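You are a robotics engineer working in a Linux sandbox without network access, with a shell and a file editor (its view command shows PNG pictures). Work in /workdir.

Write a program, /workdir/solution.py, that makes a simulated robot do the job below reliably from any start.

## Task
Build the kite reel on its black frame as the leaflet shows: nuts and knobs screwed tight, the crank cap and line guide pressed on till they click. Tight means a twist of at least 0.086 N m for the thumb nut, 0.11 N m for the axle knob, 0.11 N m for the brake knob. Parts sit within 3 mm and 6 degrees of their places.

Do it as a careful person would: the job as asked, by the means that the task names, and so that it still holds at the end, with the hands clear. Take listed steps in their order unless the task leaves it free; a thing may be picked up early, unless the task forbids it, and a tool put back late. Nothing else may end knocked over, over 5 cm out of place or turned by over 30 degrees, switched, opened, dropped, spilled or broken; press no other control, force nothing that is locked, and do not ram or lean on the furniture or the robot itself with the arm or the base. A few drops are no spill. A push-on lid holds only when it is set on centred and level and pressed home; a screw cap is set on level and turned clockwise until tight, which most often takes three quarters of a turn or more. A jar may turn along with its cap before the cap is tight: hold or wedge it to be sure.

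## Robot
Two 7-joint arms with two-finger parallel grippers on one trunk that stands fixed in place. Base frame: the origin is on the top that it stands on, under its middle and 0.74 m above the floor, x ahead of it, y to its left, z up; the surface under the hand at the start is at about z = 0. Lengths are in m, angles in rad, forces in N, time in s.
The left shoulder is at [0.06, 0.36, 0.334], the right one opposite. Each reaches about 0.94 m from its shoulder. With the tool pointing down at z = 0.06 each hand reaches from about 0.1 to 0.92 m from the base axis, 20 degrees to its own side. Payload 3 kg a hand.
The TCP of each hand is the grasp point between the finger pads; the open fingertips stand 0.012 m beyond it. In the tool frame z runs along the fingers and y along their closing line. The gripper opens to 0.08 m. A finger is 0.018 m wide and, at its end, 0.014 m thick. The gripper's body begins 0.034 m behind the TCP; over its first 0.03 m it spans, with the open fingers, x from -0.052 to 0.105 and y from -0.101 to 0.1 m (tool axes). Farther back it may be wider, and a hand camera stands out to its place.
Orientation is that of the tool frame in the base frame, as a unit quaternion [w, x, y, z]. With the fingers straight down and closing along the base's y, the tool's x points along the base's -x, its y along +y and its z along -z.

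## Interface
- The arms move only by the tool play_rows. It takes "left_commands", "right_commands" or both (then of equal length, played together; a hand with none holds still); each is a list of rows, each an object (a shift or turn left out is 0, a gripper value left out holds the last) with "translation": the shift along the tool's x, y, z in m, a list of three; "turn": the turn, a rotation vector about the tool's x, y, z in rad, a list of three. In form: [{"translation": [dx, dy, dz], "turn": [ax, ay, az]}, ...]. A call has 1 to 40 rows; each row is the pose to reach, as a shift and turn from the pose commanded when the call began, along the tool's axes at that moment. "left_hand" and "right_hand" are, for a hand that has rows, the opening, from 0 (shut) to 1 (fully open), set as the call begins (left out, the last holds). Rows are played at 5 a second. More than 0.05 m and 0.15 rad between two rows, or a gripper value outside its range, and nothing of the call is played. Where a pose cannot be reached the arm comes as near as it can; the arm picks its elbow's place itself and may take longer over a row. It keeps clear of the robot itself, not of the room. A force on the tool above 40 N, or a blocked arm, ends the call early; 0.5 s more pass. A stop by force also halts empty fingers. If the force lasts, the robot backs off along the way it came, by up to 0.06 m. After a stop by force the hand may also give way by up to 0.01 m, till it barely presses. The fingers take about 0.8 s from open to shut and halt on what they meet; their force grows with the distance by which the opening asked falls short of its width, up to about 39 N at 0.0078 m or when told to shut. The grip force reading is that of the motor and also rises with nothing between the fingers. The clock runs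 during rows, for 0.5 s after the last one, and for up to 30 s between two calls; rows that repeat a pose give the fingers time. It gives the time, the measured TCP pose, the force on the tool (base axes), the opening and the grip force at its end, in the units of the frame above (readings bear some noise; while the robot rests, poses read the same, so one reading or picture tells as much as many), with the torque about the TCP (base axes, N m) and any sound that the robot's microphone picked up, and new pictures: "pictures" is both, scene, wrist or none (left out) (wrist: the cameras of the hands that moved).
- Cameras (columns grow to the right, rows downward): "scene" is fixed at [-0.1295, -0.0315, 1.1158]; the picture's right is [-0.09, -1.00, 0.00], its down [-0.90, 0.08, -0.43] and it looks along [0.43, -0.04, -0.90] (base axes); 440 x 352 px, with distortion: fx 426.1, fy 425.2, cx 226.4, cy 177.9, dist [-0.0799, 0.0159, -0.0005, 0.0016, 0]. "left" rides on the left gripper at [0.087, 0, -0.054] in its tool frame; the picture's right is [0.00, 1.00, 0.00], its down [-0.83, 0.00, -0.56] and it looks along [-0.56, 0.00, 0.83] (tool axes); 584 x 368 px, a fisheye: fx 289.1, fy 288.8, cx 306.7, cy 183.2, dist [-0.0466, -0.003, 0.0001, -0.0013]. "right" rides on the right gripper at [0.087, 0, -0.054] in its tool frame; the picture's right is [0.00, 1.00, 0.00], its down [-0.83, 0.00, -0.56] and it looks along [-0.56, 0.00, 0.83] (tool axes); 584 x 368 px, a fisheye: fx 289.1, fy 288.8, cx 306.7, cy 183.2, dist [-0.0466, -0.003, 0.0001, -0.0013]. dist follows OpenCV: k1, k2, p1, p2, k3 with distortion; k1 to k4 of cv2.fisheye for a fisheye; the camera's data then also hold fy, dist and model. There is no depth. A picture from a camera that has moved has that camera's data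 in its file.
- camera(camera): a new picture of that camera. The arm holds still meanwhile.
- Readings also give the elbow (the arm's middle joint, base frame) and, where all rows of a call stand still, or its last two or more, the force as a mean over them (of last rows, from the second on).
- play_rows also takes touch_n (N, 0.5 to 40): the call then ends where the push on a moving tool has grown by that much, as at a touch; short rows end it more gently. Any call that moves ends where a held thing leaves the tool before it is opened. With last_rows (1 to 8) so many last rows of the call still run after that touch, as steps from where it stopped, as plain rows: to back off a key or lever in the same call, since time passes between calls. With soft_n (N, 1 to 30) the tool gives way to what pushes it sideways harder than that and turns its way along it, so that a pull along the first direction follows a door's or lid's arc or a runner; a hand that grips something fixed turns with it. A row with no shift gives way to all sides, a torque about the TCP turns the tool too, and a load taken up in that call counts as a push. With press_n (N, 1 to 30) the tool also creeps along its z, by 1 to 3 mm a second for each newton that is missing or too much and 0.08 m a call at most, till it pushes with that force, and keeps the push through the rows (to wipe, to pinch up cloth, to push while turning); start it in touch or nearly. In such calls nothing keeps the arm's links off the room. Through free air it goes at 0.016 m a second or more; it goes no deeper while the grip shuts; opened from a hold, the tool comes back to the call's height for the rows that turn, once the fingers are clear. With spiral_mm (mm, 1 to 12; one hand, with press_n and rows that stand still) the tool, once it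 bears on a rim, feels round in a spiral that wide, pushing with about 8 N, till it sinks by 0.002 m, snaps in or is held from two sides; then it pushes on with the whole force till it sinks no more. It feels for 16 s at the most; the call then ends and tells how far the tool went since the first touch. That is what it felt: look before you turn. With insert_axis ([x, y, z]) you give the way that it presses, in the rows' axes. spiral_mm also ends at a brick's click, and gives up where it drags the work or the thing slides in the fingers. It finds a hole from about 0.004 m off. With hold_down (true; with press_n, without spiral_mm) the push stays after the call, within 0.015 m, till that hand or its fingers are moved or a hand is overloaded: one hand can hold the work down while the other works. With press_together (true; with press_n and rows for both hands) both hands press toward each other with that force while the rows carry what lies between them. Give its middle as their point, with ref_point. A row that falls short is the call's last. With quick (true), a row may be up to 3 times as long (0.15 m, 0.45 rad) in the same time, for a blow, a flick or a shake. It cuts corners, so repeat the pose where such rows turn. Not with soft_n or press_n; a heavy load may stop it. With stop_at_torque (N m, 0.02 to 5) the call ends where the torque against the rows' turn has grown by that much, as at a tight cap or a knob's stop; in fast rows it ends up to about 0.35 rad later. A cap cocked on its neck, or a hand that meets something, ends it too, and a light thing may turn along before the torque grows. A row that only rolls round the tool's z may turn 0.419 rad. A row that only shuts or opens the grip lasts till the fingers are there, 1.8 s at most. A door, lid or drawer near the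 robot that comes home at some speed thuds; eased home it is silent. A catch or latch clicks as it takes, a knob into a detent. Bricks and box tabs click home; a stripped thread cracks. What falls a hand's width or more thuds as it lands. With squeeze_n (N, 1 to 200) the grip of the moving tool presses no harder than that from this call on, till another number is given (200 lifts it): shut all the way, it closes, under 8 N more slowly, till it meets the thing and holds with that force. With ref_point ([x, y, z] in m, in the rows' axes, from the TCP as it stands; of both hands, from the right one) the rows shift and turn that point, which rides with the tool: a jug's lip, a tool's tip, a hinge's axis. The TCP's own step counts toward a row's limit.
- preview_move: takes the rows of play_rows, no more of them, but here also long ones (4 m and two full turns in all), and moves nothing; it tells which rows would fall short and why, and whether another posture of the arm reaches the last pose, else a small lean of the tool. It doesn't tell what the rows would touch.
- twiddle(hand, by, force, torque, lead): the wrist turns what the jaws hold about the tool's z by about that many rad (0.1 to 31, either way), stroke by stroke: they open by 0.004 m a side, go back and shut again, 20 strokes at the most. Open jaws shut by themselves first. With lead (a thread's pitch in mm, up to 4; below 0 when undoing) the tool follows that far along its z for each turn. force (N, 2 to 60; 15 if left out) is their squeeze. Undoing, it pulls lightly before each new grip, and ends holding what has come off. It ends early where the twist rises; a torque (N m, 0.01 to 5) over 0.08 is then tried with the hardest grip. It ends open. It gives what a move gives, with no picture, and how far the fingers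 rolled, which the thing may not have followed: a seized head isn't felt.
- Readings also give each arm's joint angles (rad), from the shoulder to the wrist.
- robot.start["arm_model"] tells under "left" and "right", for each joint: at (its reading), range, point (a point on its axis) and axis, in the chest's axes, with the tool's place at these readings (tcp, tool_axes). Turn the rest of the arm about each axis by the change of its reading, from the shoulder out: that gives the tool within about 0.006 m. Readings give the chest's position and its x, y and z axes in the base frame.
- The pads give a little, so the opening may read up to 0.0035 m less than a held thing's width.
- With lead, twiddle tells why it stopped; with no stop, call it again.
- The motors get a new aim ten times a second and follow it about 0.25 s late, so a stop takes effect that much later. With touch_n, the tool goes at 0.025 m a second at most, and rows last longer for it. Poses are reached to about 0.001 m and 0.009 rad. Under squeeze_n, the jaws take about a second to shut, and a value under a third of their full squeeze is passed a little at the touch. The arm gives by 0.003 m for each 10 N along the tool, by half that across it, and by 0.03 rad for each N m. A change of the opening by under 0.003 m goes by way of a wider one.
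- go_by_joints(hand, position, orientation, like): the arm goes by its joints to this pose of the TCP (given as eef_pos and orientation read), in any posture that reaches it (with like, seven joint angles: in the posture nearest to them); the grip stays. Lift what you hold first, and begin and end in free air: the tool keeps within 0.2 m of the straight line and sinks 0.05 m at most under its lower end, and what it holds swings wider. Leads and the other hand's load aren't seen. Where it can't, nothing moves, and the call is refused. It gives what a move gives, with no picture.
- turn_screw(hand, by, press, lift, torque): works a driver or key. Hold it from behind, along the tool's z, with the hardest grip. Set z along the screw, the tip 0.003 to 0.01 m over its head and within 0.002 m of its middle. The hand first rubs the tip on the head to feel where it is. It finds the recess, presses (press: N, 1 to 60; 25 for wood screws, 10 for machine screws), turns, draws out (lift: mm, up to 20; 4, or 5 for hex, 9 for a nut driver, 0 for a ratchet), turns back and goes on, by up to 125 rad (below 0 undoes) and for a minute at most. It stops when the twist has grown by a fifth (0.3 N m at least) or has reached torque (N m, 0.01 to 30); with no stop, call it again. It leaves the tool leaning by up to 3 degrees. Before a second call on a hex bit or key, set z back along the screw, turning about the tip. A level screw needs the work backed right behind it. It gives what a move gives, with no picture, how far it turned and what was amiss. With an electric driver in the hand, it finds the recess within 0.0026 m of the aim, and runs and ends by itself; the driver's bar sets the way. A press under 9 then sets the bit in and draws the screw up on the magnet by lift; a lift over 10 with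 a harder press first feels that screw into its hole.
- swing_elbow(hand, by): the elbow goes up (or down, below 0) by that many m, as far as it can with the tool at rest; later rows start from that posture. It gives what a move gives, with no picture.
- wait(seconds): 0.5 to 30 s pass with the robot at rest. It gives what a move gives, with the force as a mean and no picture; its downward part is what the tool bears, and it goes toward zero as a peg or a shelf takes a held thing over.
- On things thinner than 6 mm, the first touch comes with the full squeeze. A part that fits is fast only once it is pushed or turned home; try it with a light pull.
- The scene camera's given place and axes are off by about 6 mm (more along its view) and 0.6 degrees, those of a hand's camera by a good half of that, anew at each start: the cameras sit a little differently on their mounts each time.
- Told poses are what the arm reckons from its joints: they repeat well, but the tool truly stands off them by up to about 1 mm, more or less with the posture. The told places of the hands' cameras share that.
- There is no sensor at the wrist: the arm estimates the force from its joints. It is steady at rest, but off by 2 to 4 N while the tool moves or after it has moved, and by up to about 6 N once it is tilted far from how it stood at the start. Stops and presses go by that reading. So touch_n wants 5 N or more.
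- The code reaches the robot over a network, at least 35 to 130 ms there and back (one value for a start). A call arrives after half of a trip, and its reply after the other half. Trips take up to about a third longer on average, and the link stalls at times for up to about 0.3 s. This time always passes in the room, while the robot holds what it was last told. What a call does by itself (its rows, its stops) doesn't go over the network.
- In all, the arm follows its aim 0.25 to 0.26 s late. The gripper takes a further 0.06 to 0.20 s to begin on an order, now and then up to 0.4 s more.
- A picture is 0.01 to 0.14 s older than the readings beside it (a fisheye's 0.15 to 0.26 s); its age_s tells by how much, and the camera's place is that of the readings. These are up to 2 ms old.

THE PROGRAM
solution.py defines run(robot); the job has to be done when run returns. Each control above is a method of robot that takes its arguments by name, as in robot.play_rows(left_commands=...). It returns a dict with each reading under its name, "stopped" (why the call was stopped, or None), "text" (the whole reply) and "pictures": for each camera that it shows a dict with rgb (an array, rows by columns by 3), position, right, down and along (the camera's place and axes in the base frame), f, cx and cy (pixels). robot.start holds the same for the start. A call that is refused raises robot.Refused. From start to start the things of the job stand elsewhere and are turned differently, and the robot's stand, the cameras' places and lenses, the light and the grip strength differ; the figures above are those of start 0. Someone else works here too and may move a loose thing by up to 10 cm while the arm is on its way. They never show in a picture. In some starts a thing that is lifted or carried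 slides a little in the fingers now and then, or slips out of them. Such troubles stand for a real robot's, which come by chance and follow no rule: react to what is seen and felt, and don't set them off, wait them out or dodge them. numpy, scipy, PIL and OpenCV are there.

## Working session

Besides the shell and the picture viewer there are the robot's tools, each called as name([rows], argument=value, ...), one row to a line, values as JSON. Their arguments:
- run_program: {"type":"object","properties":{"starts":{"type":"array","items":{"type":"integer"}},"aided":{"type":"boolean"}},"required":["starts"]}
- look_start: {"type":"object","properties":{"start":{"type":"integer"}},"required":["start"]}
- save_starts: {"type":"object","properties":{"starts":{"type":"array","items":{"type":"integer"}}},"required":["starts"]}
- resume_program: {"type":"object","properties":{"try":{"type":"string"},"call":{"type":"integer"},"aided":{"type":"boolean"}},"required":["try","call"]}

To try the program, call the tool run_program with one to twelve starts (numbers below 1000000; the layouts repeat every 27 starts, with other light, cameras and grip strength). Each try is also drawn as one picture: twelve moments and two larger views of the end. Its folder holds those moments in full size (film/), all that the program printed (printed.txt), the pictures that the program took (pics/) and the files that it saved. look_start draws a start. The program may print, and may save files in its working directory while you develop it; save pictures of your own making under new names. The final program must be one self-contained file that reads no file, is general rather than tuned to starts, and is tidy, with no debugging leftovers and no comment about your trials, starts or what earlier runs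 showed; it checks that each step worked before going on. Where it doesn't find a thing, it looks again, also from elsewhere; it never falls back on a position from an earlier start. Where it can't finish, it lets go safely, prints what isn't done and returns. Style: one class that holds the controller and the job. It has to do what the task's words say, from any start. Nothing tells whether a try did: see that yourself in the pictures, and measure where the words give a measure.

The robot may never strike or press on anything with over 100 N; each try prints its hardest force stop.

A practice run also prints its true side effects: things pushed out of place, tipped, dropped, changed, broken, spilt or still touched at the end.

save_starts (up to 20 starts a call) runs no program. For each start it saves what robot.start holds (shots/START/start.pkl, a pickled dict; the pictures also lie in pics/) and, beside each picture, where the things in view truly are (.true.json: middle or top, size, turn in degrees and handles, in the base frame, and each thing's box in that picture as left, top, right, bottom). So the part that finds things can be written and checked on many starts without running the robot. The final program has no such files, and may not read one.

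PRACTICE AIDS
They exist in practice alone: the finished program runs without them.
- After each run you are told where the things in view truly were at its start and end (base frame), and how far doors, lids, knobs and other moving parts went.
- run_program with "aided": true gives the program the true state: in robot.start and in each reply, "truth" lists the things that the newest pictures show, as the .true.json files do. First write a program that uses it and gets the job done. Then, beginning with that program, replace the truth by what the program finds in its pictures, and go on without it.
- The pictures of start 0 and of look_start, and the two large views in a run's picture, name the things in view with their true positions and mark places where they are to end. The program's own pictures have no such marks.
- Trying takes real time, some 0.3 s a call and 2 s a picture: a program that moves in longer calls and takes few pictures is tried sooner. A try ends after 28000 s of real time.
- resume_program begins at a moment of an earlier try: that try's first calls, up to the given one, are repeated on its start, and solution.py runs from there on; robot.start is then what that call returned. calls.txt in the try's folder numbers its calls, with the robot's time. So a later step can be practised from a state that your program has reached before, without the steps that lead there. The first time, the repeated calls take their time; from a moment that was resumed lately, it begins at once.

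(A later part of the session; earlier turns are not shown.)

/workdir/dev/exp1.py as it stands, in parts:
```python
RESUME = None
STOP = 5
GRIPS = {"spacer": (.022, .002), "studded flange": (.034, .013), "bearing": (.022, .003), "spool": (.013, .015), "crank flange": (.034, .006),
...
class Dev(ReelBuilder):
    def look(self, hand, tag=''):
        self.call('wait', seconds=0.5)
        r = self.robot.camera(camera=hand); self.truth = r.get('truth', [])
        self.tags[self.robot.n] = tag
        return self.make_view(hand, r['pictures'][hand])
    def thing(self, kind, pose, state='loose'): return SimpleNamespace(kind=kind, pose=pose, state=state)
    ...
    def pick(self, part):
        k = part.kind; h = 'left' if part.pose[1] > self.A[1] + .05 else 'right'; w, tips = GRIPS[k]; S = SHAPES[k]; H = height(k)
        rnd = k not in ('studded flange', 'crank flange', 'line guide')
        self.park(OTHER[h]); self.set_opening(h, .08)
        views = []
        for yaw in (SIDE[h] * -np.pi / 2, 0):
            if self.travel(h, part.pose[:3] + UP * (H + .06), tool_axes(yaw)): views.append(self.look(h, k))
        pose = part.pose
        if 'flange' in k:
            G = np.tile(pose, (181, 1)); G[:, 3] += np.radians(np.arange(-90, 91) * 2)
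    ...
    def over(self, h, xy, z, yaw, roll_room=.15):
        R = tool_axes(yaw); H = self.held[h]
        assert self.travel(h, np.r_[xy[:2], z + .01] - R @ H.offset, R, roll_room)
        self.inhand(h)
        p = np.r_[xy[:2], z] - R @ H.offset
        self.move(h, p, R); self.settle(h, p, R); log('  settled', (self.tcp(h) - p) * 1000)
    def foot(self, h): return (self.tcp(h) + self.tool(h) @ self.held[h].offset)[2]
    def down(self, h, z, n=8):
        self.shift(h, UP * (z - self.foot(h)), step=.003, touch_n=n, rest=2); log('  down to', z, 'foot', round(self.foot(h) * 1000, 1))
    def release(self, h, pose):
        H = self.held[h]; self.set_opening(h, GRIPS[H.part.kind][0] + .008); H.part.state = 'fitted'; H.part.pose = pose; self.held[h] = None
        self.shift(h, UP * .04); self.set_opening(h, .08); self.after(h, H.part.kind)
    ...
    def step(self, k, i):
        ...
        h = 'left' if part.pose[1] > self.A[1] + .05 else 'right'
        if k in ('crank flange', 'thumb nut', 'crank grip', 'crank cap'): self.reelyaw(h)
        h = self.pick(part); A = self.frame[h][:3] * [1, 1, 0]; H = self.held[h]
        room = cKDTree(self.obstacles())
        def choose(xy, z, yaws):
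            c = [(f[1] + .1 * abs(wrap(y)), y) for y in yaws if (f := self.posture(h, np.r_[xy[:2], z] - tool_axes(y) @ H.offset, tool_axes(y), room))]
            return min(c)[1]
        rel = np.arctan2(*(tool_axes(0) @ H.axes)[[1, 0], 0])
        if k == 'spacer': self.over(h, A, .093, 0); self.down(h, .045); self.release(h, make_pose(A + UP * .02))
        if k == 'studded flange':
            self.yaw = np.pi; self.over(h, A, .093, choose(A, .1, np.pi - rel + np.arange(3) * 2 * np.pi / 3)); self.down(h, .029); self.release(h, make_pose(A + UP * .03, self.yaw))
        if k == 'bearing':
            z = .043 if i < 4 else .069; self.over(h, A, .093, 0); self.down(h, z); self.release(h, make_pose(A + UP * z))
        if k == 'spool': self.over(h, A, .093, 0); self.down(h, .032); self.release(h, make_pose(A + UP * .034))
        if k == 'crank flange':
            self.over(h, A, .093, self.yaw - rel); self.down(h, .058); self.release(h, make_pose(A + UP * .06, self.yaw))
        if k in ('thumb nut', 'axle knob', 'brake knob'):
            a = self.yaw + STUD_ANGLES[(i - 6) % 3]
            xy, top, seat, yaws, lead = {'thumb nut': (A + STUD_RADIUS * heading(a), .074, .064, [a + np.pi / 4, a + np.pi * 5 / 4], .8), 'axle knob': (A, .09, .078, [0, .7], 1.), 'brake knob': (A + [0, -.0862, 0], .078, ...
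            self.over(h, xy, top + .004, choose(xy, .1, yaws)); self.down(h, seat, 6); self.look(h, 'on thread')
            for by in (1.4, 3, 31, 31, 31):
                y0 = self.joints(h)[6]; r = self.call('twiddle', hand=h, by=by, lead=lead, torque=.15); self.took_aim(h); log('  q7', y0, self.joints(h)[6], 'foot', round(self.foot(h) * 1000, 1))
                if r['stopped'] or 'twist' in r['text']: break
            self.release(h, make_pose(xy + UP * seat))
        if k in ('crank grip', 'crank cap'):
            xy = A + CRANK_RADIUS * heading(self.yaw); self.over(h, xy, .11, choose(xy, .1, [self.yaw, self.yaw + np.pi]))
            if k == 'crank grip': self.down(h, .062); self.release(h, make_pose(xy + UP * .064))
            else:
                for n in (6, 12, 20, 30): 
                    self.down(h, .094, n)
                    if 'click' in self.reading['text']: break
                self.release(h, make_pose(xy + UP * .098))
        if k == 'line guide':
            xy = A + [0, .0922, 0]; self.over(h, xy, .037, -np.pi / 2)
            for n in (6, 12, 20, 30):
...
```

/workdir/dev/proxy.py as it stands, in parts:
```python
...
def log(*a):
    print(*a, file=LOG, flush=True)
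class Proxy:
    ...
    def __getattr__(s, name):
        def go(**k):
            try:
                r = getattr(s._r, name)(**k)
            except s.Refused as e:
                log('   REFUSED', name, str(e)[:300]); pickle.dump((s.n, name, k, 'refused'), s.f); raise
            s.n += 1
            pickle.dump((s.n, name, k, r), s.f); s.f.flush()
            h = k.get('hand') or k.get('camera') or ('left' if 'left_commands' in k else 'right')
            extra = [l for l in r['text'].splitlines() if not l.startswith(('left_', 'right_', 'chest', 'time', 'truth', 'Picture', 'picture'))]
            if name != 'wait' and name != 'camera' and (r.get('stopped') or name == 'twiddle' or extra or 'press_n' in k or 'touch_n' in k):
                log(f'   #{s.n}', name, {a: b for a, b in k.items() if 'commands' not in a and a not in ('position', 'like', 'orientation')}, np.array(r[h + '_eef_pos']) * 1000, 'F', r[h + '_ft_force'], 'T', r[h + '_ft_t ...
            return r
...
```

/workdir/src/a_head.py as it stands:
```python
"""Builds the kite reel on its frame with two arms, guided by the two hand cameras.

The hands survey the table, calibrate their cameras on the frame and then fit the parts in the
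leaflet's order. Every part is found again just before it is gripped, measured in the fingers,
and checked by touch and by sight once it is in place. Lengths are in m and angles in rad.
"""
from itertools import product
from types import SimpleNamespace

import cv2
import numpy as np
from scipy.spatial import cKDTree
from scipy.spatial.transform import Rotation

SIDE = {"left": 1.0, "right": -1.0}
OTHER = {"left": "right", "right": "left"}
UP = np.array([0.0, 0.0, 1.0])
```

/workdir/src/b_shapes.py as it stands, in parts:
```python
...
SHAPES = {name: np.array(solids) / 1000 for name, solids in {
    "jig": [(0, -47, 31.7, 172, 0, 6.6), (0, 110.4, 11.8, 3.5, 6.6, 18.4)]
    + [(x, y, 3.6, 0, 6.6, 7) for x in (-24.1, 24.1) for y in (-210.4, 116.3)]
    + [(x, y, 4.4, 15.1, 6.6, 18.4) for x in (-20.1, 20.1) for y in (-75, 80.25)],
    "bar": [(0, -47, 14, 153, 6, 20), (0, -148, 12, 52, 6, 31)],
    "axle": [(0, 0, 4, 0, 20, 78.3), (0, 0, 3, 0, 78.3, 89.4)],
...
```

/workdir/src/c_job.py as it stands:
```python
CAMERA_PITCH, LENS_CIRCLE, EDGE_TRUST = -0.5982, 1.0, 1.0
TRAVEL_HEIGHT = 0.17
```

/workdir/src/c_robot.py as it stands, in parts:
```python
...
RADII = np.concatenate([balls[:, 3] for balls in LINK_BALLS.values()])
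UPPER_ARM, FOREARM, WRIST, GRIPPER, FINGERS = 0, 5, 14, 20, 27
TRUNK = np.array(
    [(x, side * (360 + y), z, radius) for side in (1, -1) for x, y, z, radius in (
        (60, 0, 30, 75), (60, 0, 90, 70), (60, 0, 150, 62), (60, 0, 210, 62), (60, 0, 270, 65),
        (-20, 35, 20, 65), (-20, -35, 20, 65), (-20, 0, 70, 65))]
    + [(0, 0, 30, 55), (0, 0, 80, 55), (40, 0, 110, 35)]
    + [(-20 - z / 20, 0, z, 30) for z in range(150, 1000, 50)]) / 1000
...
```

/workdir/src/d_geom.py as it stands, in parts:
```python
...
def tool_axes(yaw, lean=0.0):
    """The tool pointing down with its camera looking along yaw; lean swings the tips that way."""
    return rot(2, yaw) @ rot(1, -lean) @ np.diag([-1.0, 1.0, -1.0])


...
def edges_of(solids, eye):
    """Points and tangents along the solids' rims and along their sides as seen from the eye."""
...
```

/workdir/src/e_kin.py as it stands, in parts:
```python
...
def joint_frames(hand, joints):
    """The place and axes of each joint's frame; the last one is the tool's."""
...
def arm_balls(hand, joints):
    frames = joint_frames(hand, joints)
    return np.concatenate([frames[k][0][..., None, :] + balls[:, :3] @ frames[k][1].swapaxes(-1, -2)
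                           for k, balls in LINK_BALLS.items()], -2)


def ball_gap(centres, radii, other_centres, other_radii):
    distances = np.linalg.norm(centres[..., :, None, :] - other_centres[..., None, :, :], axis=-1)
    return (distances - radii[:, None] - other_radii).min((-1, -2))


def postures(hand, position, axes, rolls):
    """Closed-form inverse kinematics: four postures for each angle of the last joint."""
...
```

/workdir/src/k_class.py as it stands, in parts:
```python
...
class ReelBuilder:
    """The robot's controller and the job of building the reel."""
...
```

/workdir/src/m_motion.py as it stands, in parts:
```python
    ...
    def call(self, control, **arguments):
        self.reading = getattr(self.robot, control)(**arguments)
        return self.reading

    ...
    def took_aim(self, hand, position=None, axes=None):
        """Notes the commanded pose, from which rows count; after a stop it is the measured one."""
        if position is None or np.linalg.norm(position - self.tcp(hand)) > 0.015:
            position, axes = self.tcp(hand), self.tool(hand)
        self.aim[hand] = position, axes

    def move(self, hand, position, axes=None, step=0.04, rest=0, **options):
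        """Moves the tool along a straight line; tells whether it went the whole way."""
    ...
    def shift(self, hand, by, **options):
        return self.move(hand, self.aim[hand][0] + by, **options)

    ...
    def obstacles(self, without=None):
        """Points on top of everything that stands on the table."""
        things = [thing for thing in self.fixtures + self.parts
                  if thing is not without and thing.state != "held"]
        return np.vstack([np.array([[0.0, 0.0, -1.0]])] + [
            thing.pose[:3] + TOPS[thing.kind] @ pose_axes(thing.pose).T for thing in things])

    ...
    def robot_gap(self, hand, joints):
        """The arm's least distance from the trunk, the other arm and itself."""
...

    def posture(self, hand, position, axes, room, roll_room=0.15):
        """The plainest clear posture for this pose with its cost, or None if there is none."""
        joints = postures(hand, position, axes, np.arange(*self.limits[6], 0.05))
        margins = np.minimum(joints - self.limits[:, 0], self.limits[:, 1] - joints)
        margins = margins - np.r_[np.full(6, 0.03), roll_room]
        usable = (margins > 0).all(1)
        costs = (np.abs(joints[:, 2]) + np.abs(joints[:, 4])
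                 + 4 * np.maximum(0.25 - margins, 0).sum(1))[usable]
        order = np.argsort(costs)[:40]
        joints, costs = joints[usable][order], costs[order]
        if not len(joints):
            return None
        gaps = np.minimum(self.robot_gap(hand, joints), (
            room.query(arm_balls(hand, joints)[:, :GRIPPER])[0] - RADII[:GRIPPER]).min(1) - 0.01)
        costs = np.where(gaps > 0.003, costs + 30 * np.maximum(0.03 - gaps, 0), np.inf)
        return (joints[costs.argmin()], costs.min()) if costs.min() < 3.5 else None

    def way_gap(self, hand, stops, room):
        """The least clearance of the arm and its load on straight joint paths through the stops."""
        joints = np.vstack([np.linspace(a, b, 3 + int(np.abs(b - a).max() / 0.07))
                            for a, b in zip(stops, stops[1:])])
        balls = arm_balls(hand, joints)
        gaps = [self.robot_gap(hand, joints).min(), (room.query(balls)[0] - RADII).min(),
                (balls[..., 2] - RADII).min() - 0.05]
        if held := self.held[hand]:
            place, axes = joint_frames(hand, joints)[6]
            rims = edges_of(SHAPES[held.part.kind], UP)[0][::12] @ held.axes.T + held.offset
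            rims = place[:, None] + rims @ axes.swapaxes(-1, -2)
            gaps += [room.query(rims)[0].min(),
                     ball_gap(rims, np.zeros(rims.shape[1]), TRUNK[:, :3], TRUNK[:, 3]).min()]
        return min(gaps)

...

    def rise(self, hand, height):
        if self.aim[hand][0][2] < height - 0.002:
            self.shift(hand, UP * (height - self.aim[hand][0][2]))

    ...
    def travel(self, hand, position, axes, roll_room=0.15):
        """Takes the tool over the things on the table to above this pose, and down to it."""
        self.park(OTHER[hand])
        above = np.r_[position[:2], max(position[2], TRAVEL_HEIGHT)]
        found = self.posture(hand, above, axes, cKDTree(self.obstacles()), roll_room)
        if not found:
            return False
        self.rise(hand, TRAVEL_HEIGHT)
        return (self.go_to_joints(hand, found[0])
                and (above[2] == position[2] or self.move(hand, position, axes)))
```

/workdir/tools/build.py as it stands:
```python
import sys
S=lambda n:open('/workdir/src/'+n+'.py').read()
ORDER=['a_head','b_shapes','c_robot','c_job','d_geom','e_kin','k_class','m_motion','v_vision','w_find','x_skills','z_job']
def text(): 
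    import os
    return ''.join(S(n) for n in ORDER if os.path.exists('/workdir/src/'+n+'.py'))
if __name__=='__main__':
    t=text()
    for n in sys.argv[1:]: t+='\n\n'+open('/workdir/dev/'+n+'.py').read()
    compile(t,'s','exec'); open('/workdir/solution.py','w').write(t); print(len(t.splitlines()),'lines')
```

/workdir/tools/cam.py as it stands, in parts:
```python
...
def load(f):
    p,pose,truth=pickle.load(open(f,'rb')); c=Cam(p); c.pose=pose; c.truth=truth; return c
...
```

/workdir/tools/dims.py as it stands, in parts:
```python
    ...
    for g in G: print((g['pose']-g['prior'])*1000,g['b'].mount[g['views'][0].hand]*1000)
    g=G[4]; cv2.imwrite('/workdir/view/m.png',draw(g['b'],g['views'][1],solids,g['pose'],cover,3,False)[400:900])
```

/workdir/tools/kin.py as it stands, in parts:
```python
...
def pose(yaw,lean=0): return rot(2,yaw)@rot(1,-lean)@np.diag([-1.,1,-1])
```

```bash
cd /workdir && cat > tools/pic.py <<'E'
# pic.py run cols scale n1 n2 ... [x0 y0 x1 y1 via CROP env]; pictures turned so that they look upright
import sys,pickle,cv2,os,numpy as np
def replies(run):
    f=open(f'/workdir/runs/{run}/replies.pkl','rb')
    while True:
        try: yield pickle.load(f)
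        except EOFError: return
if __name__=='__main__':
    run=sys.argv[1]; cols=int(sys.argv[2]); k=float(sys.argv[3]); want=[int(a) for a in sys.argv[4:]]; ims={}
    x0,y0,x1,y1=eval(os.environ.get('CROP','0,0,584,368'))
    for n,name,a,r in replies(run):
        if name=='camera' and n in want:
            im=r['pictures'][a['camera']]['rgb'][:,:,::-1]
            if a['camera']!='scene': im=im[::-1,::-1]
            im=cv2.resize(np.ascontiguousarray(im[y0:y1,x0:x1]),None,fx=k,fy=k,interpolation=cv2.INTER_CUBIC)
            cv2.putText(im,str(n),(2,12),0,.45,(0,255,255),1); ims[n]=im
    L=[ims[n] for n in want if n in ims]
    while len(L)%cols: L.append(L[0]*0)
    cv2.imwrite('/workdir/view/m.png',np.vstack([np.hstack(L[i:i+cols]) for i in range(0,len(L),cols)]))
E
sed -i "s/'truth', 'Picture', 'picture'))\]/'truth', 'Picture', 'picture')) and 'joints allow' not in l]/; s/' | '.join(extra)\[:420\]/' | '.join(extra).replace(\"; the commanded pose now lies on the row's line, as far along as the tool got\", '').replace('the force on the tool changed by as much as was asked', 'TOUCH')[:420]/" dev/proxy.py
CROP=170,60,390,300 python3 tools/pic.py 010_start0 3 1.7 106 129 145 170 178 186
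```

```text
(no output)
```

View /workdir/view/m.png

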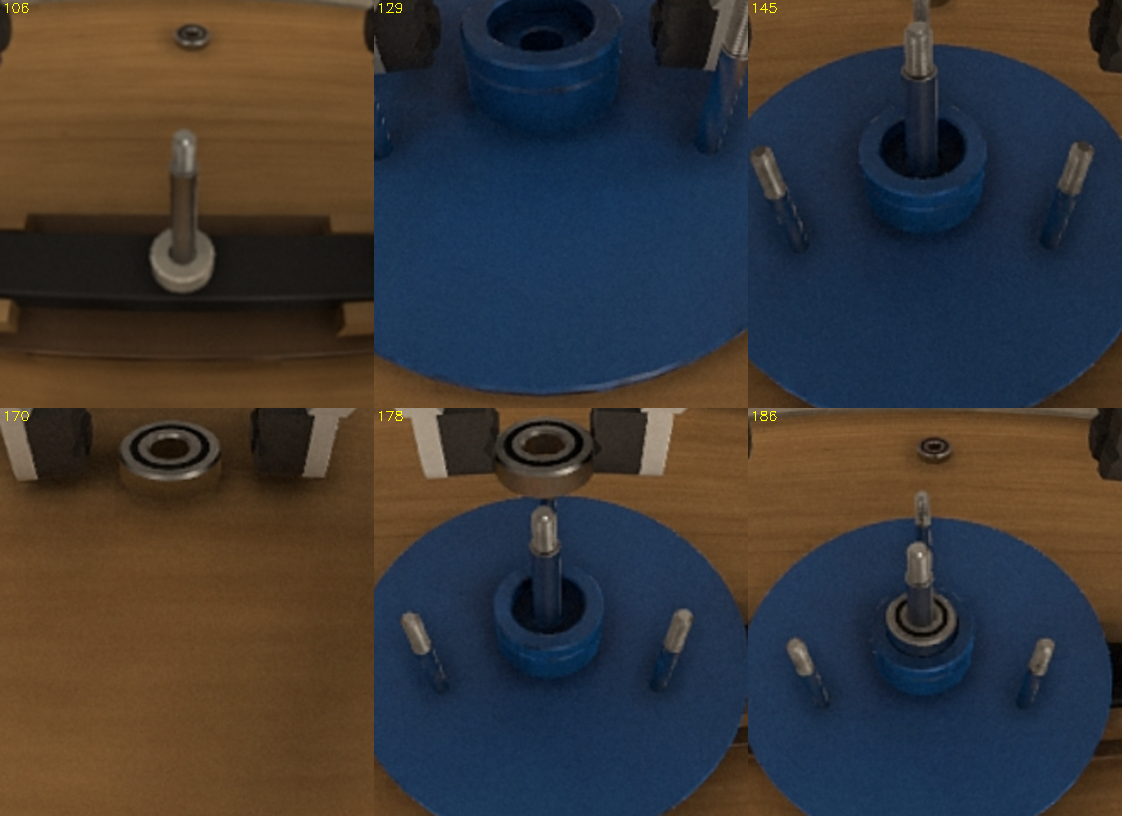

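```bash
cd /workdir && python3 - <<'E'
p='src/m_motion.py'; t=open(p).read()
a=t.index('    def posture('); b=t.index('    def way_gap(')
t=t[:a]+'''    def posture(self, hand, position, axes, room, roll_room=0.15):
        """The plainest posture above this pose from which the tool can come straight down to it.

        Returns the joint angles and their cost, or None if no posture is clear all the way.
        """
        rolls = np.arange(*self.limits[6], 0.05)
        joints = np.array([postures(hand, np.r_[position[:2], z], axes, rolls)
                           for z in np.linspace(max(position[2], TRAVEL_HEIGHT), position[2], 4)])
        margins = np.minimum(joints - self.limits[:, 0], self.limits[:, 1] - joints)
        margins = (margins - np.r_[np.full(6, 0.04), roll_room]).min(0)
        usable = (margins > 0).all(1) & (np.abs(np.diff(joints, axis=0)) < 0.6).all((0, 2))
        if not usable.any():
            return None
        costs = (np.abs(joints[..., [2, 4]]).mean(0).sum(1)
                 + 4 * np.maximum(0.25 - margins, 0).sum(1))[usable]
        order = np.argsort(costs)[:60:1 + usable.sum() // 60]
        joints, costs = joints[:, usable][:, order], costs[order]
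        table_gaps = room.query(arm_balls(hand, joints[-1])[:, :GRIPPER])[0] - RADII[:GRIPPER]
        gaps = np.minimum(self.robot_gap(hand, joints).min(0), table_gaps.min(1) - 0.01)
        costs = np.where(gaps > 0.003, costs + 30 * np.maximum(0.03 - gaps, 0), np.inf)
        return (joints[0, costs.argmin()], costs.min()) if np.isfinite(costs.min()) else None

'''+t[b:]
t=t.replace('''        above = np.r_[position[:2], max(position[2], TRAVEL_HEIGHT)]
        found = self.posture(hand, above, axes, cKDTree(self.obstacles()), roll_room)
''','''        found = self.posture(hand, position, axes, cKDTree(self.obstacles()), roll_room)
''').replace('''                and (above[2] == position[2] or self.move(hand, position, axes)))''','''                and (position[2] >= TRAVEL_HEIGHT or self.move(hand, position, axes)))''')
open(p,'w').write(t)
p='dev/exp1.py'; t=open(p).read()
t=t.replace("h = 'left' if part.pose[1] > self.A[1] + .05 else 'right'","h = 'left' if part.pose[1] > self.A[1] + .05 and k != 'spool' else 'right'")
t=t.replace("    def release(self","""    def sink(self, h, z):
        for a in range(3):
            self.down(h, z - .002, 6)
            if self.foot(h) < z + .002: return
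            self.shift(h, np.zeros(3), rest=1, press_n=10, spiral_mm=2 + a); log('  spiral foot', round(self.foot(h) * 1000, 1))
            if self.foot(h) < z + .002: return
    def release(self""")
t=t.replace("self.down(h, .045)","self.sink(h, .044)").replace("self.down(h, .029)","self.sink(h, .031)").replace("self.over(h, A, .093, 0); self.down(h, z)","self.over(h, A, .093, 0); self.sink(h, z + .003)").replace("self.down(h, .032)","self.sink(h, .034)").replace("self.down(h, .058)","self.sink(h, .06)").replace("self.down(h, .062)","self.sink(h, .064)")
t=t.replace("RESUME = None","RESUME = '/workdir/runs/010_start0/state2.pkl'")
open(p,'w').write(t)
E
python3 tools/build.py proxy exp1; sed -n '146,149p' runs/010_start0/calls.txt
```

```text
786 lines
146 190.4 s play_rows
147 191.6 s wait
148 191.6 s camera
149 192.9 s play_rows
```

resume_program(try="010_start0", call=148, aided=true)

```text
start 0: the program crashed; ended at 278 s after 65 calls; force stops 0; side effects: none; picture: runs/011_start0/film.png
truly, at the start (base frame, m): reel spacer middle [0.451, -0.102, 0.005], turned -179.0 degrees; studded flange middle [0.429, 0.158, 0.022], turned -86.0 degrees; line spool middle [0.254, 0.297, 0.013], turned -49.0 degrees; crank flange middle [0.42, -0.374, 0.023], turned 40.0 degrees; ball bearing middle [0.445, 0.366, 0.004], turned -153.0 degrees; ball bearing middle [0.497, -0.064, 0.004], turned 21.0 degrees; crank grip middle [0.244, -0.064, 0.017], turned -37.0 degrees; thumb nut middle [0.25, -0.182, 0.009], turned 112.0 degrees; thumb nut middle [0.408, -0.221, 0.009], turned -7.0 degrees; thumb nut middle [0.409, -0.514, 0.009], turned -22.0 degrees; axle knob middle [0.527, -0.573, 0.01], turned -166.0 degrees; brake knob middle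 [0.332, -0.597, 0.011], turned -93.0 degrees; crank cap middle [0.224, 0.156, 0.006], turned 74.0 degrees; line guide middle [0.228, -0.108, 0.02], turned 159.0 degrees; leaflet middle [0.646, -0.096, 0.133], turned -90.0 degrees; reel frame middle [0.335, -0.107, 0.048], turned -90.0 degrees
truly, at the end (base frame, m): studded flange middle [0.335, -0.06, 0.052], turned -90.0 degrees; line spool middle [0.254, 0.297, 0.013], turned -49.0 degrees; crank flange middle [0.42, -0.374, 0.023], turned 40.0 degrees; ball bearing middle [0.335, -0.06, 0.05], turned -165.0 degrees; ball bearing middle [0.497, -0.064, 0.004], turned 21.0 degrees; crank grip middle [0.244, -0.064, 0.017], turned -37.0 degrees; thumb nut middle [0.25, -0.182, 0.009], turned 112.0 degrees; thumb nut middle [0.408, -0.221, 0.009], turned -7.0 degrees; thumb nut middle [0.409, -0.514, 0.009], turned -22.0 degrees; axle knob middle [0.527, -0.573, 0.01], turned -166.0 degrees; brake knob middle [0.332, -0.597, 0.011], turned -93.0 degrees; crank cap middle [0.224, 0.156, 0.006], turned 74.0 degrees; line guide middle [0.228, -0.108, 0.02], turned 159.0 degrees
Traceback (most recent call last):
  File "solution.py", line 783, in run
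    log('== step', i, k, 'call', b.robot.n, 't', b.reading['time']); b.step(k, i)
                                                                     ~~~~~~^^^^^^
  File "solution.py", line 737, in step
    h = self.pick(part); A = self.frame[h][:3] * [1, 1, 0]; H = self.held[h]
  File "solution.py", line 685, in pick
    assert self.travel(h, np.r_[p[:2], H + .03], R); views.append(self.look(h, k))
           ~~~~~~~~~~~^^^^^^^^^^^^^^^^^^^^^^^^^^^^^
AssertionError
```

```bash
cd /workdir && cat runs/011_start0/log.txt | cut -c1-400
```

```text
== step 2 bearing call 148 t 191.6
bearing left fit [-0.3  -0.21 -0.02  0.    0.    0.  ] 0.68
   #173 play_rows {'touch_n': 10} [445.2 366.8  15. ] F [2.1, 0.7, 1.9] T [-0.07, 0.13, -0.1] w 0.036 
  at grasp [-1.08 -0.07 16.13] 0.69 tcp z 0.0151
  width 0.0202 38.7 [1.0, 1.4, 0.8]
  in hand [-2.16  0.11 16.09] [ 0.91  0.44 -0.07  0.   -0.05  0.14] 0.92 F [1.9, 0.9, 1.3]
   REFUSED go_by_joints it found no way there; nothing moved
   REFUSED go_by_joints it found no way there; nothing moved
   REFUSED go_by_joints it found no way there; nothing moved
   REFUSED go_by_joints it found no way there; nothing moved
   REFUSED go_by_joints it found no way there; nothing moved
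  in hand [-2.3  -0.26 16.2 ] [ 0.13 -0.37 -0.11  0.   -0.01  0.11] 0.85 F [0.6, 0.6, 1.0]
  settled [-0.23  0.02 -0.  ]
   #191 play_rows {'touch_n': 6} [333.  -60.4  92.5] F [-0.6, 0.2, 2.6] T [0.04, -0.09, -0.09] w 0.0202 stopped in row 8 (left hand): TOUCH
  down to 0.044 foot 76.3
   #192 play_rows {'press_n': 10, 'spiral_mm': 2} [334.3 -60.2  64.1] F [0.7, -0.2, 5.2] T [-0.08, -0.13, -0.18] w 0.0202 the left tool went since the first touch: [0.0012, 0.0002, -0.0271] | stopped in row 2 (left hand): it sank and bears again, or is held from two sides; the commanded pose is now the measured one
  spiral foot 47.9
  TRUTH ball bearing [0.335, -0.06, 0.05] [0.046, 0.053] -165.0 0
  TRUTH reel frame [0.335, -0.107, 0.048] [0.006, 0.09] -90.0 0
== step 3 spool call 200 t 266.4
   REFUSED go_by_joints it found no way there; nothing moved
   REFUSED go_by_joints it found no way there; nothing moved
   REFUSED go_by_joints it found no way there; nothing moved
spool right fit [0. 0. 0. 0. 0. 0.] 0.0
   REFUSED go_by_joints it found no way there; nothing moved
```

```bash
cd /workdir && python3 - <<'E'
import sys; sys.path.insert(0,'tools')
from pic import replies
import numpy as np
np.set_printoptions(precision=2,suppress=True,linewidth=170)
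last=None
for n,name,a,r in replies('011_start0'):
    if name=='go_by_joints':
        h=a['hand']; print(n,h,'REF' if r=='refused' else 'ok ',np.array(last[h+'_eef_pos']),np.array(last[h+'_joint angles']),'->',np.array(a['position']),np.array(a['like']), '' if r=='refused' else round(r['time']-last['time'],1))
    if r!='refused' and 'left_eef_pos' in r: last=r
E
```

```text
150 left ok  [ 0.33 -0.06  0.17] [ 1.11  0.12 -0.12  2.39  0.02  0.63  0.96] -> [0.45 0.37 0.17] [-2.08  0.4   1.97  2.73 -0.61  0.66 -1.15] 6.0
155 left ok  [0.44 0.37 0.17] [-2.05  0.43  1.93  2.73 -0.67  0.68 -1.11] -> [0.42 0.08 0.2 ] [ 0.54 -0.06  0.12  2.53  0.01  0.68 -0.78] 5.5
156 left ok  [0.42 0.08 0.2 ] [ 0.48 -0.06  0.18  2.52  0.02  0.68 -0.78] -> [0.44 0.37 0.17] [ 2.06  0.39 -1.98  2.73  0.61  0.66 -0.45] 4.1
162 left ok  [0.45 0.37 0.17] [ 2.04  0.41 -1.96  2.73  0.63  0.67 -0.46] -> [0.44 0.37 0.17] [ 1.88  0.64 -1.78  2.7   0.91  0.83 -0.4 ] 1.2
179 left REF [0.44 0.37 0.17] [ 1.9   0.6  -1.8   2.7   0.88  0.81 -0.37] -> [0.42 0.08 0.32] [ 0.62 -0.26  0.04  2.39  0.01  1.01  0.32] 
179 left REF [0.44 0.37 0.17] [ 1.9   0.6  -1.8   2.7   0.88  0.81 -0.37] -> [0.32 0.08 0.32] [ 0.78 -0.5   0.04  2.6   0.02  1.04  0.32] 
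179 left REF [0.44 0.37 0.17] [ 1.9   0.6  -1.8   2.7   0.88  0.81 -0.37] -> [0.25 0.08 0.32] [ 0.93 -0.66  0.04  2.72  0.03  1.08  0.32] 
179 left REF [0.44 0.37 0.17] [ 1.9   0.6  -1.8   2.7   0.88  0.81 -0.37] -> [0.42 0.3  0.32] [ 0.14 -0.56  0.03  2.65  0.02  1.05  0.32] 
179 left REF [0.44 0.37 0.17] [ 1.9   0.6  -1.8   2.7   0.88  0.81 -0.37] -> [0.25 0.3  0.32] [ 0.64 -1.33 -0.29  3.   -0.28  1.47  0.32] 
180 left ok  [0.44 0.37 0.17] [ 1.9   0.6  -1.8   2.7   0.88  0.81 -0.37] -> [0.42 0.55 0.32] [-0.52 -0.41  0.03  2.53  0.01  1.02  0.32] 6.7
181 left ok  [0.42 0.55 0.32] [-0.5  -0.41  0.02  2.53  0.01  1.03  0.32] -> [ 0.33 -0.06  0.17] [ 0.95  0.12  0.05  2.39 -0.01  0.63  1.  ] 3.1
201 left ok  [ 0.33 -0.06  0.17] [ 0.89  0.12  0.1   2.39 -0.02  0.63  1.01] -> [0.27 0.77 0.41] [-1.1  -0.3   0.    2.2   0.    1.24 -0.3 ] 4.2
202 right REF [ 0.27 -0.77  0.41] [-1.1  -0.3   0.    2.2   0.    1.24 -0.3 ] -> [0.25 0.3  0.17] [ 1.2   0.59  0.09  1.65 -0.07  0.9  -0.25] 
203 right ok  [ 0.27 -0.77  0.41] [-1.1  -0.3   0.    2.2   0.    1.24 -0.3 ] -> [ 0.42 -0.55  0.32] [-0.52 -0.41  0.03  2.53  0.01  1.02  0.52] 2.8
203 right REF [ 0.42 -0.55  0.32] [-0.51 -0.41  0.03  2.53  0.01  1.03  0.53] -> [0.25 0.3  0.17] [ 1.14  0.6   0.16  1.65 -0.12  0.91  1.35] 
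203 right REF [ 0.42 -0.55  0.32] [-0.51 -0.41  0.03  2.53  0.01  1.03  0.53] -> [0.25 0.3  0.17] [ 1.14  0.6   0.16  1.65 -0.12  0.91  1.35] 
204 right REF [ 0.42 -0.55  0.32] [-0.51 -0.41  0.03  2.53  0.01  1.03  0.52] -> [0.3  0.28 0.17] [ 1.22  0.6  -0.01  1.63  0.01  0.91 -3.25] 
```

```bash
cd /workdir && python3 - <<'E'
p='src/m_motion.py'; t=open(p).read()
a=t.index('        margins = np.minimum(joints - self.limits[:, 0]'); b=t.index('        table_gaps =')
t=t[:a]+'''        margins = np.minimum(joints - self.limits[:, 0], self.limits[:, 1] - joints)
        margins = np.nan_to_num(margins - np.r_[np.full(6, 0.04), roll_room], nan=-1.0)
        either_shoulder = margins.reshape(4, -1, 2, 7).max(2).min(0).repeat(2, 0)
        margins = np.minimum(margins[0], either_shoulder)
        usable = (margins > 0).all(1) & (np.ptp(joints[..., 4], axis=0) < 1.5)
        if not usable.any():
            return None
        costs = (np.abs(joints[0][:, [2, 4]]).sum(1) + 4 * np.maximum(0.2 - margins, 0).sum(1))[usable]
        order = np.argsort(costs)
        order = np.r_[order[:8], order[8::4]]
        joints, costs = joints[:, usable][:, order], costs[order]
'''+t[b:]
a=t.index('    def way_gap('); b=t.index('    def rise(')
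t=t[:a]+'''    def way_gap(self, hand, start, end, room):
        """The least clearance of the arm and its load on a straight way in joint space."""
        joints = np.linspace(start, end, 2 + int(np.abs(end - start).max() / 0.07))
        balls = arm_balls(hand, joints)
        gaps = [self.robot_gap(hand, joints).min(), (room.query(balls)[0] - RADII).min(),
                (balls[..., 2] - RADII).min() - 0.06]
        if held := self.held[hand]:
            place, axes = joint_frames(hand, joints)[6]
            rims = edges_of(SHAPES[held.part.kind], UP)[0][::12] @ held.axes.T + held.offset
            rims = place[:, None] + rims @ axes.swapaxes(-1, -2)
            gaps += [room.query(rims)[0].min(),
                     ball_gap(rims, np.zeros(rims.shape[1]), TRUNK[:, :3], TRUNK[:, 3]).min()]
        return min(gaps)

    def clear_ways(self, hand, start, goal):
        """Clear ways between two postures as lists of stops, the shortest first."""
        room = cKDTree(self.obstacles())
        wanted = min(0.025, *(self.way_gap(hand, end, end, room) - 0.004 for end in (start, goal)))
        if self.way_gap(hand, start, goal, room) >= wanted:
            yield [start, goal]
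        stations = [found[0] for (x, y), z in product(STATIONS, (0.2, 0.34)) if (found := self.posture(
            hand, np.array([x, y * SIDE[hand], z]), tool_axes(0.0), room))]
        ways = [np.array([start, *stops, goal]) for count in (1, 2)
                for stops in permutations(stations, count)]
        ways.sort(key=lambda way: np.linalg.norm(np.diff(way[:, :6], axis=0), axis=1).sum())
        for way in ways[:80]:
            way[:, 6] = np.linspace(start[6], goal[6], len(way))
            if all(self.way_gap(hand, a, b, room) >= wanted for a, b in zip(way, way[1:])):
                yield way

    def go_to_joints(self, hand, goal, tries=3):
        """Goes to a posture on a checked way, in stages short enough for the arm to keep to it."""
        start = self.joints(hand)
        for way in islice(self.clear_ways(hand, start, goal), tries):
            stages = [np.linspace(a, b, 2 + int(np.abs(b - a)[:6].max() / 1.2))[1:]
                      for a, b in zip(way, way[1:])]
            try:
                for joints in np.vstack(stages):
                    place, axes = joint_frames(hand, joints)[6]
                    reply = self.call(
                        "go_by_joints", hand=hand, position=place.tolist(), like=joints.tolist(),
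                        orientation=np.roll(Rotation.from_matrix(axes).as_quat(), 1).tolist())
                    self.took_aim(hand, None if reply["stopped"] else place, axes)
                    if reply["stopped"]:
                        return False
                return True
            except self.robot.Refused:
                if np.abs(self.joints(hand) - start).max() > 0.05:
                    return self.go_to_joints(hand, goal, tries - 1)
        return False

'''+t[b:]
open(p,'w').write(t)
p='src/a_head.py'; t=open(p).read(); t=t.replace("import product","import islice, permutations, product"); open(p,'w').write(t)
open('src/c_job.py','a').write("STATIONS = ((0.3, 0.65), (0.42, 0.45), (0.38, 0.2), (0.28, 0.05), (0.3, -0.2))\n")
p='dev/exp1.py'; t=open(p).read()
t=t.replace("010_start0/state2","011_start0/state3").replace("STOP = 5","STOP = 6")
open(p,'w').write(t)
E
python3 tools/build.py proxy exp1; grep -n "camera" runs/011_start0/calls.txt | tail -2
```

```text
796 lines
197:197 264.2 s camera
200:200 266.4 s camera
```

resume_program(try="011_start0", call=200, aided=true)

```text
start 0: the program crashed; ended at 293 s after 24 calls; force stops 0; side effects: none; picture: runs/012_start0/film.png
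truly, at the start (base frame, m): reel spacer middle [0.451, -0.102, 0.005], turned -179.0 degrees; studded flange middle [0.429, 0.158, 0.022], turned -86.0 degrees; line spool middle [0.254, 0.297, 0.013], turned -49.0 degrees; crank flange middle [0.42, -0.374, 0.023], turned 40.0 degrees; ball bearing middle [0.445, 0.366, 0.004], turned -153.0 degrees; ball bearing middle [0.497, -0.064, 0.004], turned 21.0 degrees; crank grip middle [0.244, -0.064, 0.017], turned -37.0 degrees; thumb nut middle [0.25, -0.182, 0.009], turned 112.0 degrees; thumb nut middle [0.408, -0.221, 0.009], turned -7.0 degrees; thumb nut middle [0.409, -0.514, 0.009], turned -22.0 degrees; axle knob middle [0.527, -0.573, 0.01], turned -166.0 degrees; brake knob middle [0.332, -0.597, 0.011], turned -93.0 degrees; crank cap middle [0.224, 0.156, 0.006], turned 74.0 degrees; line guide middle [0.228, -0.108, 0.02], turned 159.0 degrees; leaflet middle [0.646, -0.096, 0.133], turned -90.0 degrees; reel frame middle [0.335, -0.107, 0.048], turned -90.0 degrees
truly, at the end (base frame, m): studded flange middle [0.335, -0.06, 0.052], turned -90.0 degrees; line spool middle [0.254, 0.297, 0.013], turned -49.0 degrees; crank flange middle [0.42, -0.374, 0.023], turned 40.0 degrees; ball bearing middle [0.335, -0.06, 0.05], turned -164.0 degrees; ball bearing middle [0.497, -0.064, 0.004], turned 21.0 degrees; crank grip middle [0.244, -0.064, 0.017], turned -37.0 degrees; thumb nut middle [0.25, -0.182, 0.009], turned 112.0 degrees; thumb nut middle [0.408, -0.221, 0.009], turned -7.0 degrees; thumb nut middle [0.409, -0.514, 0.009], turned -22.0 degrees; axle knob middle [0.527, -0.573, 0.01], turned -166.0 degrees; crank cap middle [0.224, 0.156, 0.006], turned 74.0 degrees; line guide middle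 [0.228, -0.108, 0.02], turned 159.0 degrees; reel frame middle [0.335, -0.107, 0.048], turned -90.0 degrees
Traceback (most recent call last):
  File "solution.py", line 793, in run
    log('== step', i, k, 'call', b.robot.n, 't', b.reading['time']); b.step(k, i)
                                                                     ~~~~~~^^^^^^
  File "solution.py", line 747, in step
    h = self.pick(part); A = self.frame[h][:3] * [1, 1, 0]; H = self.held[h]
  File "solution.py", line 695, in pick
    assert self.travel(h, np.r_[p[:2], H + .03], R); views.append(self.look(h, k))
           ~~~~~~~~~~~^^^^^^^^^^^^^^^^^^^^^^^^^^^^^
AssertionError
```

```bash
cd /workdir && cat runs/012_start0/log.txt | cut -c1-500
```

```text
== step 3 spool call 200 t 265.6
   REFUSED go_by_joints it found no way there; nothing moved
   REFUSED go_by_joints it found no way there; nothing moved
   REFUSED go_by_joints it found no way there; nothing moved
   REFUSED go_by_joints it found no way there; nothing moved
   REFUSED go_by_joints it found no way there; nothing moved
   REFUSED go_by_joints it found no way there; nothing moved
   REFUSED go_by_joints it found no way there; nothing moved
   REFUSED go_by_joints it found no way there; nothing moved
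   REFUSED go_by_joints it found no way there; nothing moved
spool right fit [0. 0. 0. 0. 0. 0.] 0.0
   REFUSED go_by_joints it found no way there; nothing moved
   REFUSED go_by_joints it found no way there; nothing moved
   REFUSED go_by_joints it found no way there; nothing moved
   REFUSED go_by_joints it found no way there; nothing moved
   REFUSED go_by_joints it found no way there; nothing moved
```

```bash
cd /workdir && cat > tools/gj.py <<'E'
import sys; sys.path.insert(0,'/workdir/tools')
from pic import replies
import numpy as np
np.set_printoptions(precision=2,suppress=True,linewidth=170)
last=None; lo,hi=int(sys.argv[2]),int(sys.argv[3])
for n,name,a,r in replies(sys.argv[1]):
    if name=='go_by_joints' and lo<=n<=hi:
        h=a['hand']; print(n,h[0],'REF' if r=='refused' else 'ok ',np.array(last[h+'_eef_pos']),'->',np.array(a['position']),np.array(a['like']), '' if r=='refused' else round(r['time']-last['time'],1))
    if r!='refused' and 'left_eef_pos' in r: last=r
E
python3 tools/gj.py 012_start0 200 214
```

```text
201 l ok  [ 0.34 -0.06  0.17] -> [0.56 0.39 0.29] [-0.09 -0.09  0.03  2.29 -0.01  0.94  0.35] 2.7
202 l ok  [0.56 0.39 0.29] -> [0.27 0.77 0.41] [-1.1  -0.3   0.    2.2   0.    1.24 -0.3 ] 2.6
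204 r ok  [ 0.27 -0.77  0.41] -> [ 0.65 -0.31  0.32] [ 0.05  0.15  0.05  1.92 -0.03  1.07 -0.28] 3.5
204 r REF [ 0.65 -0.31  0.32] -> [0.25 0.3  0.17] [ 1.2   0.59  0.09  1.65 -0.07  0.9  -0.25] 
204 r REF [ 0.65 -0.31  0.32] -> [0.25 0.3  0.17] [ 1.2   0.59  0.09  1.65 -0.07  0.9  -0.25] 
205 r ok  [ 0.65 -0.31  0.32] -> [0.3 0.2 0.2] [ 1.21  0.34 -0.05  1.97  0.02  0.83 -0.26] 3.9
205 r REF [0.3 0.2 0.2] -> [0.25 0.3  0.17] [ 1.2   0.59  0.09  1.65 -0.07  0.9  -0.25] 
205 r REF [0.3 0.2 0.2] -> [0.25 0.3  0.17] [ 1.2   0.59  0.09  1.65 -0.07  0.9  -0.25] 
205 r REF [0.3 0.2 0.2] -> [0.25 0.3  0.17] [ 1.14  0.6   0.16  1.65 -0.12  0.91  1.35] 
206 r ok  [0.3 0.2 0.2] -> [0.3 0.2 0.2] [ 1.21  0.34 -0.05  1.97  0.02  0.83  0.55] 2.5
206 r REF [0.3 0.2 0.2] -> [0.25 0.3  0.17] [ 1.14  0.6   0.16  1.65 -0.12  0.91  1.35] 
206 r REF [0.3 0.2 0.2] -> [0.25 0.3  0.17] [ 1.14  0.6   0.16  1.65 -0.12  0.91  1.35] 
207 r ok  [0.3 0.2 0.2] -> [0.3 0.2 0.2] [ 1.21  0.34 -0.05  1.97  0.02  0.83  0.95] 1.9
207 r REF [0.3 0.2 0.2] -> [0.25 0.3  0.17] [ 1.14  0.6   0.16  1.65 -0.12  0.91  1.35] 
207 r REF [0.3 0.2 0.2] -> [0.25 0.3  0.17] [ 1.14  0.6   0.16  1.65 -0.12  0.91  1.35] 
208 r REF [0.3 0.2 0.2] -> [0.3  0.28 0.17] [ 1.22  0.6  -0.01  1.63  0.01  0.91 -3.25] 
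209 r ok  [0.3 0.2 0.2] -> [0.3 0.2 0.2] [ 1.21  0.34 -0.05  1.97  0.02  0.83 -1.15] 4.1
209 r REF [0.3 0.2 0.2] -> [0.3  0.28 0.17] [ 1.22  0.6  -0.01  1.63  0.01  0.91 -3.25] 
209 r REF [0.3 0.2 0.2] -> [0.3  0.28 0.17] [ 1.22  0.6  -0.01  1.63  0.01  0.91 -3.25] 
210 r ok  [0.3 0.2 0.2] -> [0.3 0.2 0.2] [ 1.21  0.34 -0.05  1.97  0.02  0.83 -2.2 ] 2.8
210 r REF [0.3 0.2 0.2] -> [0.3  0.28 0.17] [ 1.22  0.6  -0.01  1.63  0.01  0.91 -3.25] 
210 r REF [0.3 0.2 0.2] -> [0.3  0.28 0.17] [ 1.22  0.6  -0.01  1.63  0.01  0.91 -3.25] 
```

View /workdir/runs/012_start0/film.png

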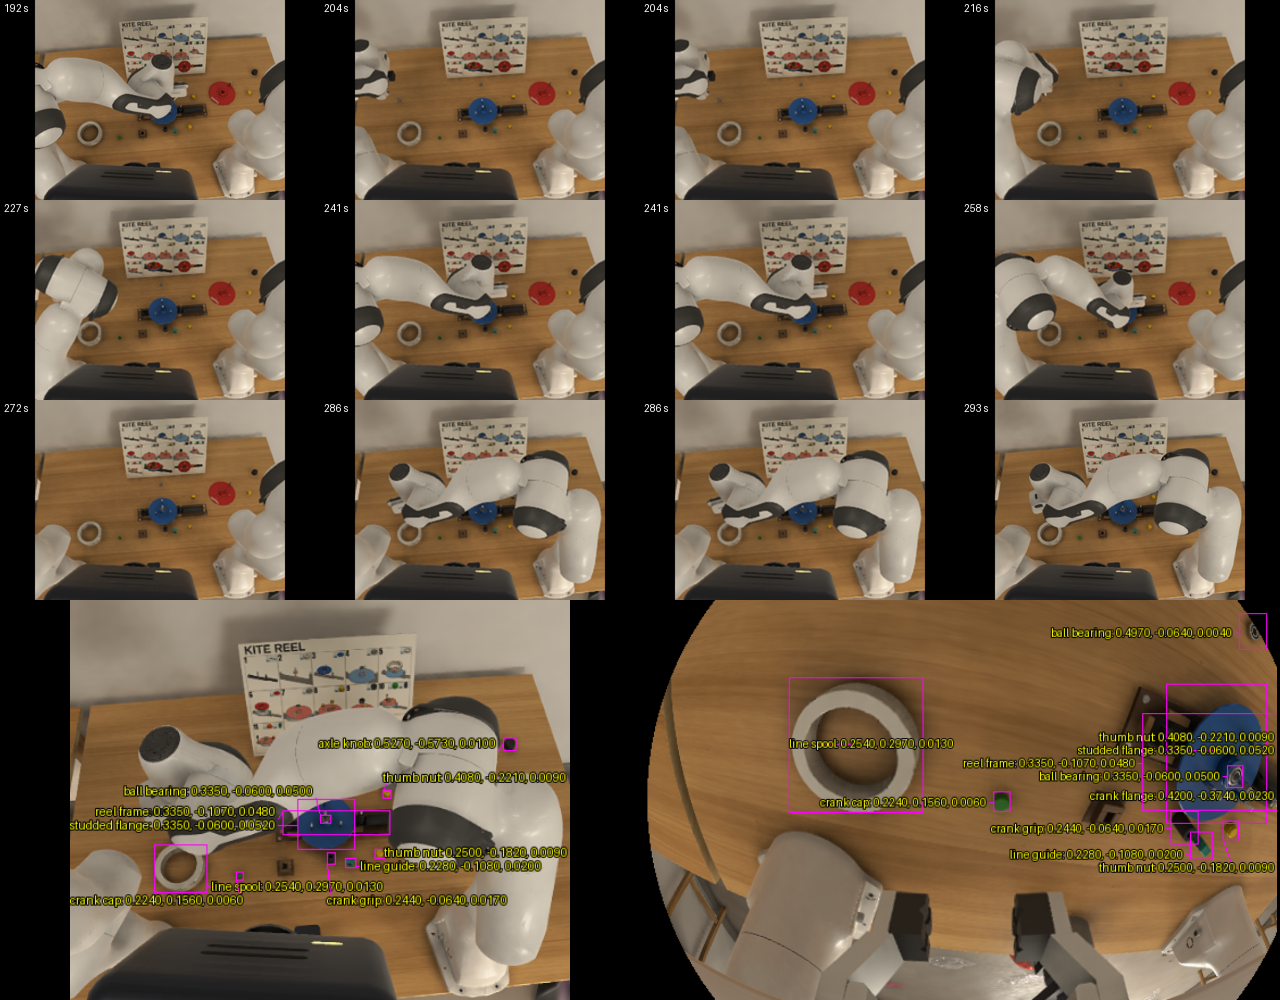

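```bash
cd /workdir && cat > dev/probe.py <<'E'
def run(robot):
    b = ReelBuilder(robot); h = 'right'
    p0, R0 = b.aim[h]; print(p0, b.joints(h))
    for tgt in [(.3,.24,.17),(.3,.28,.17),(.25,.3,.17),(.3,.27,.03),(.25,.3,.03),(.4,.3,.17),(.4,.4,.17),(.45,.45,.1),(.35,.4,.1)]:
        rows=[{'translation':((np.array(tgt)-p0)@R0*k/8).tolist()} for k in range(1,9)]
        r=robot.preview_move(right_commands=rows); print(tgt, [l[:260] for l in r['text'].splitlines() if 'short' in l or 'reach' in l])
    for tgt in [(.3,.22,.17),(.3,.24,.17),(.3,.26,.17),(.3,.28,.17),(.4,.3,.17),(.4,.4,.17)]:
        try: r=robot.go_by_joints(hand=h,position=list(tgt),orientation=b.reading['right_orientation']); print(tgt,'ok',r['right_joint angles'])
        except robot.Refused as e: print(tgt,e)
E
python3 tools/build.py probe
```

```text
615 lines
```

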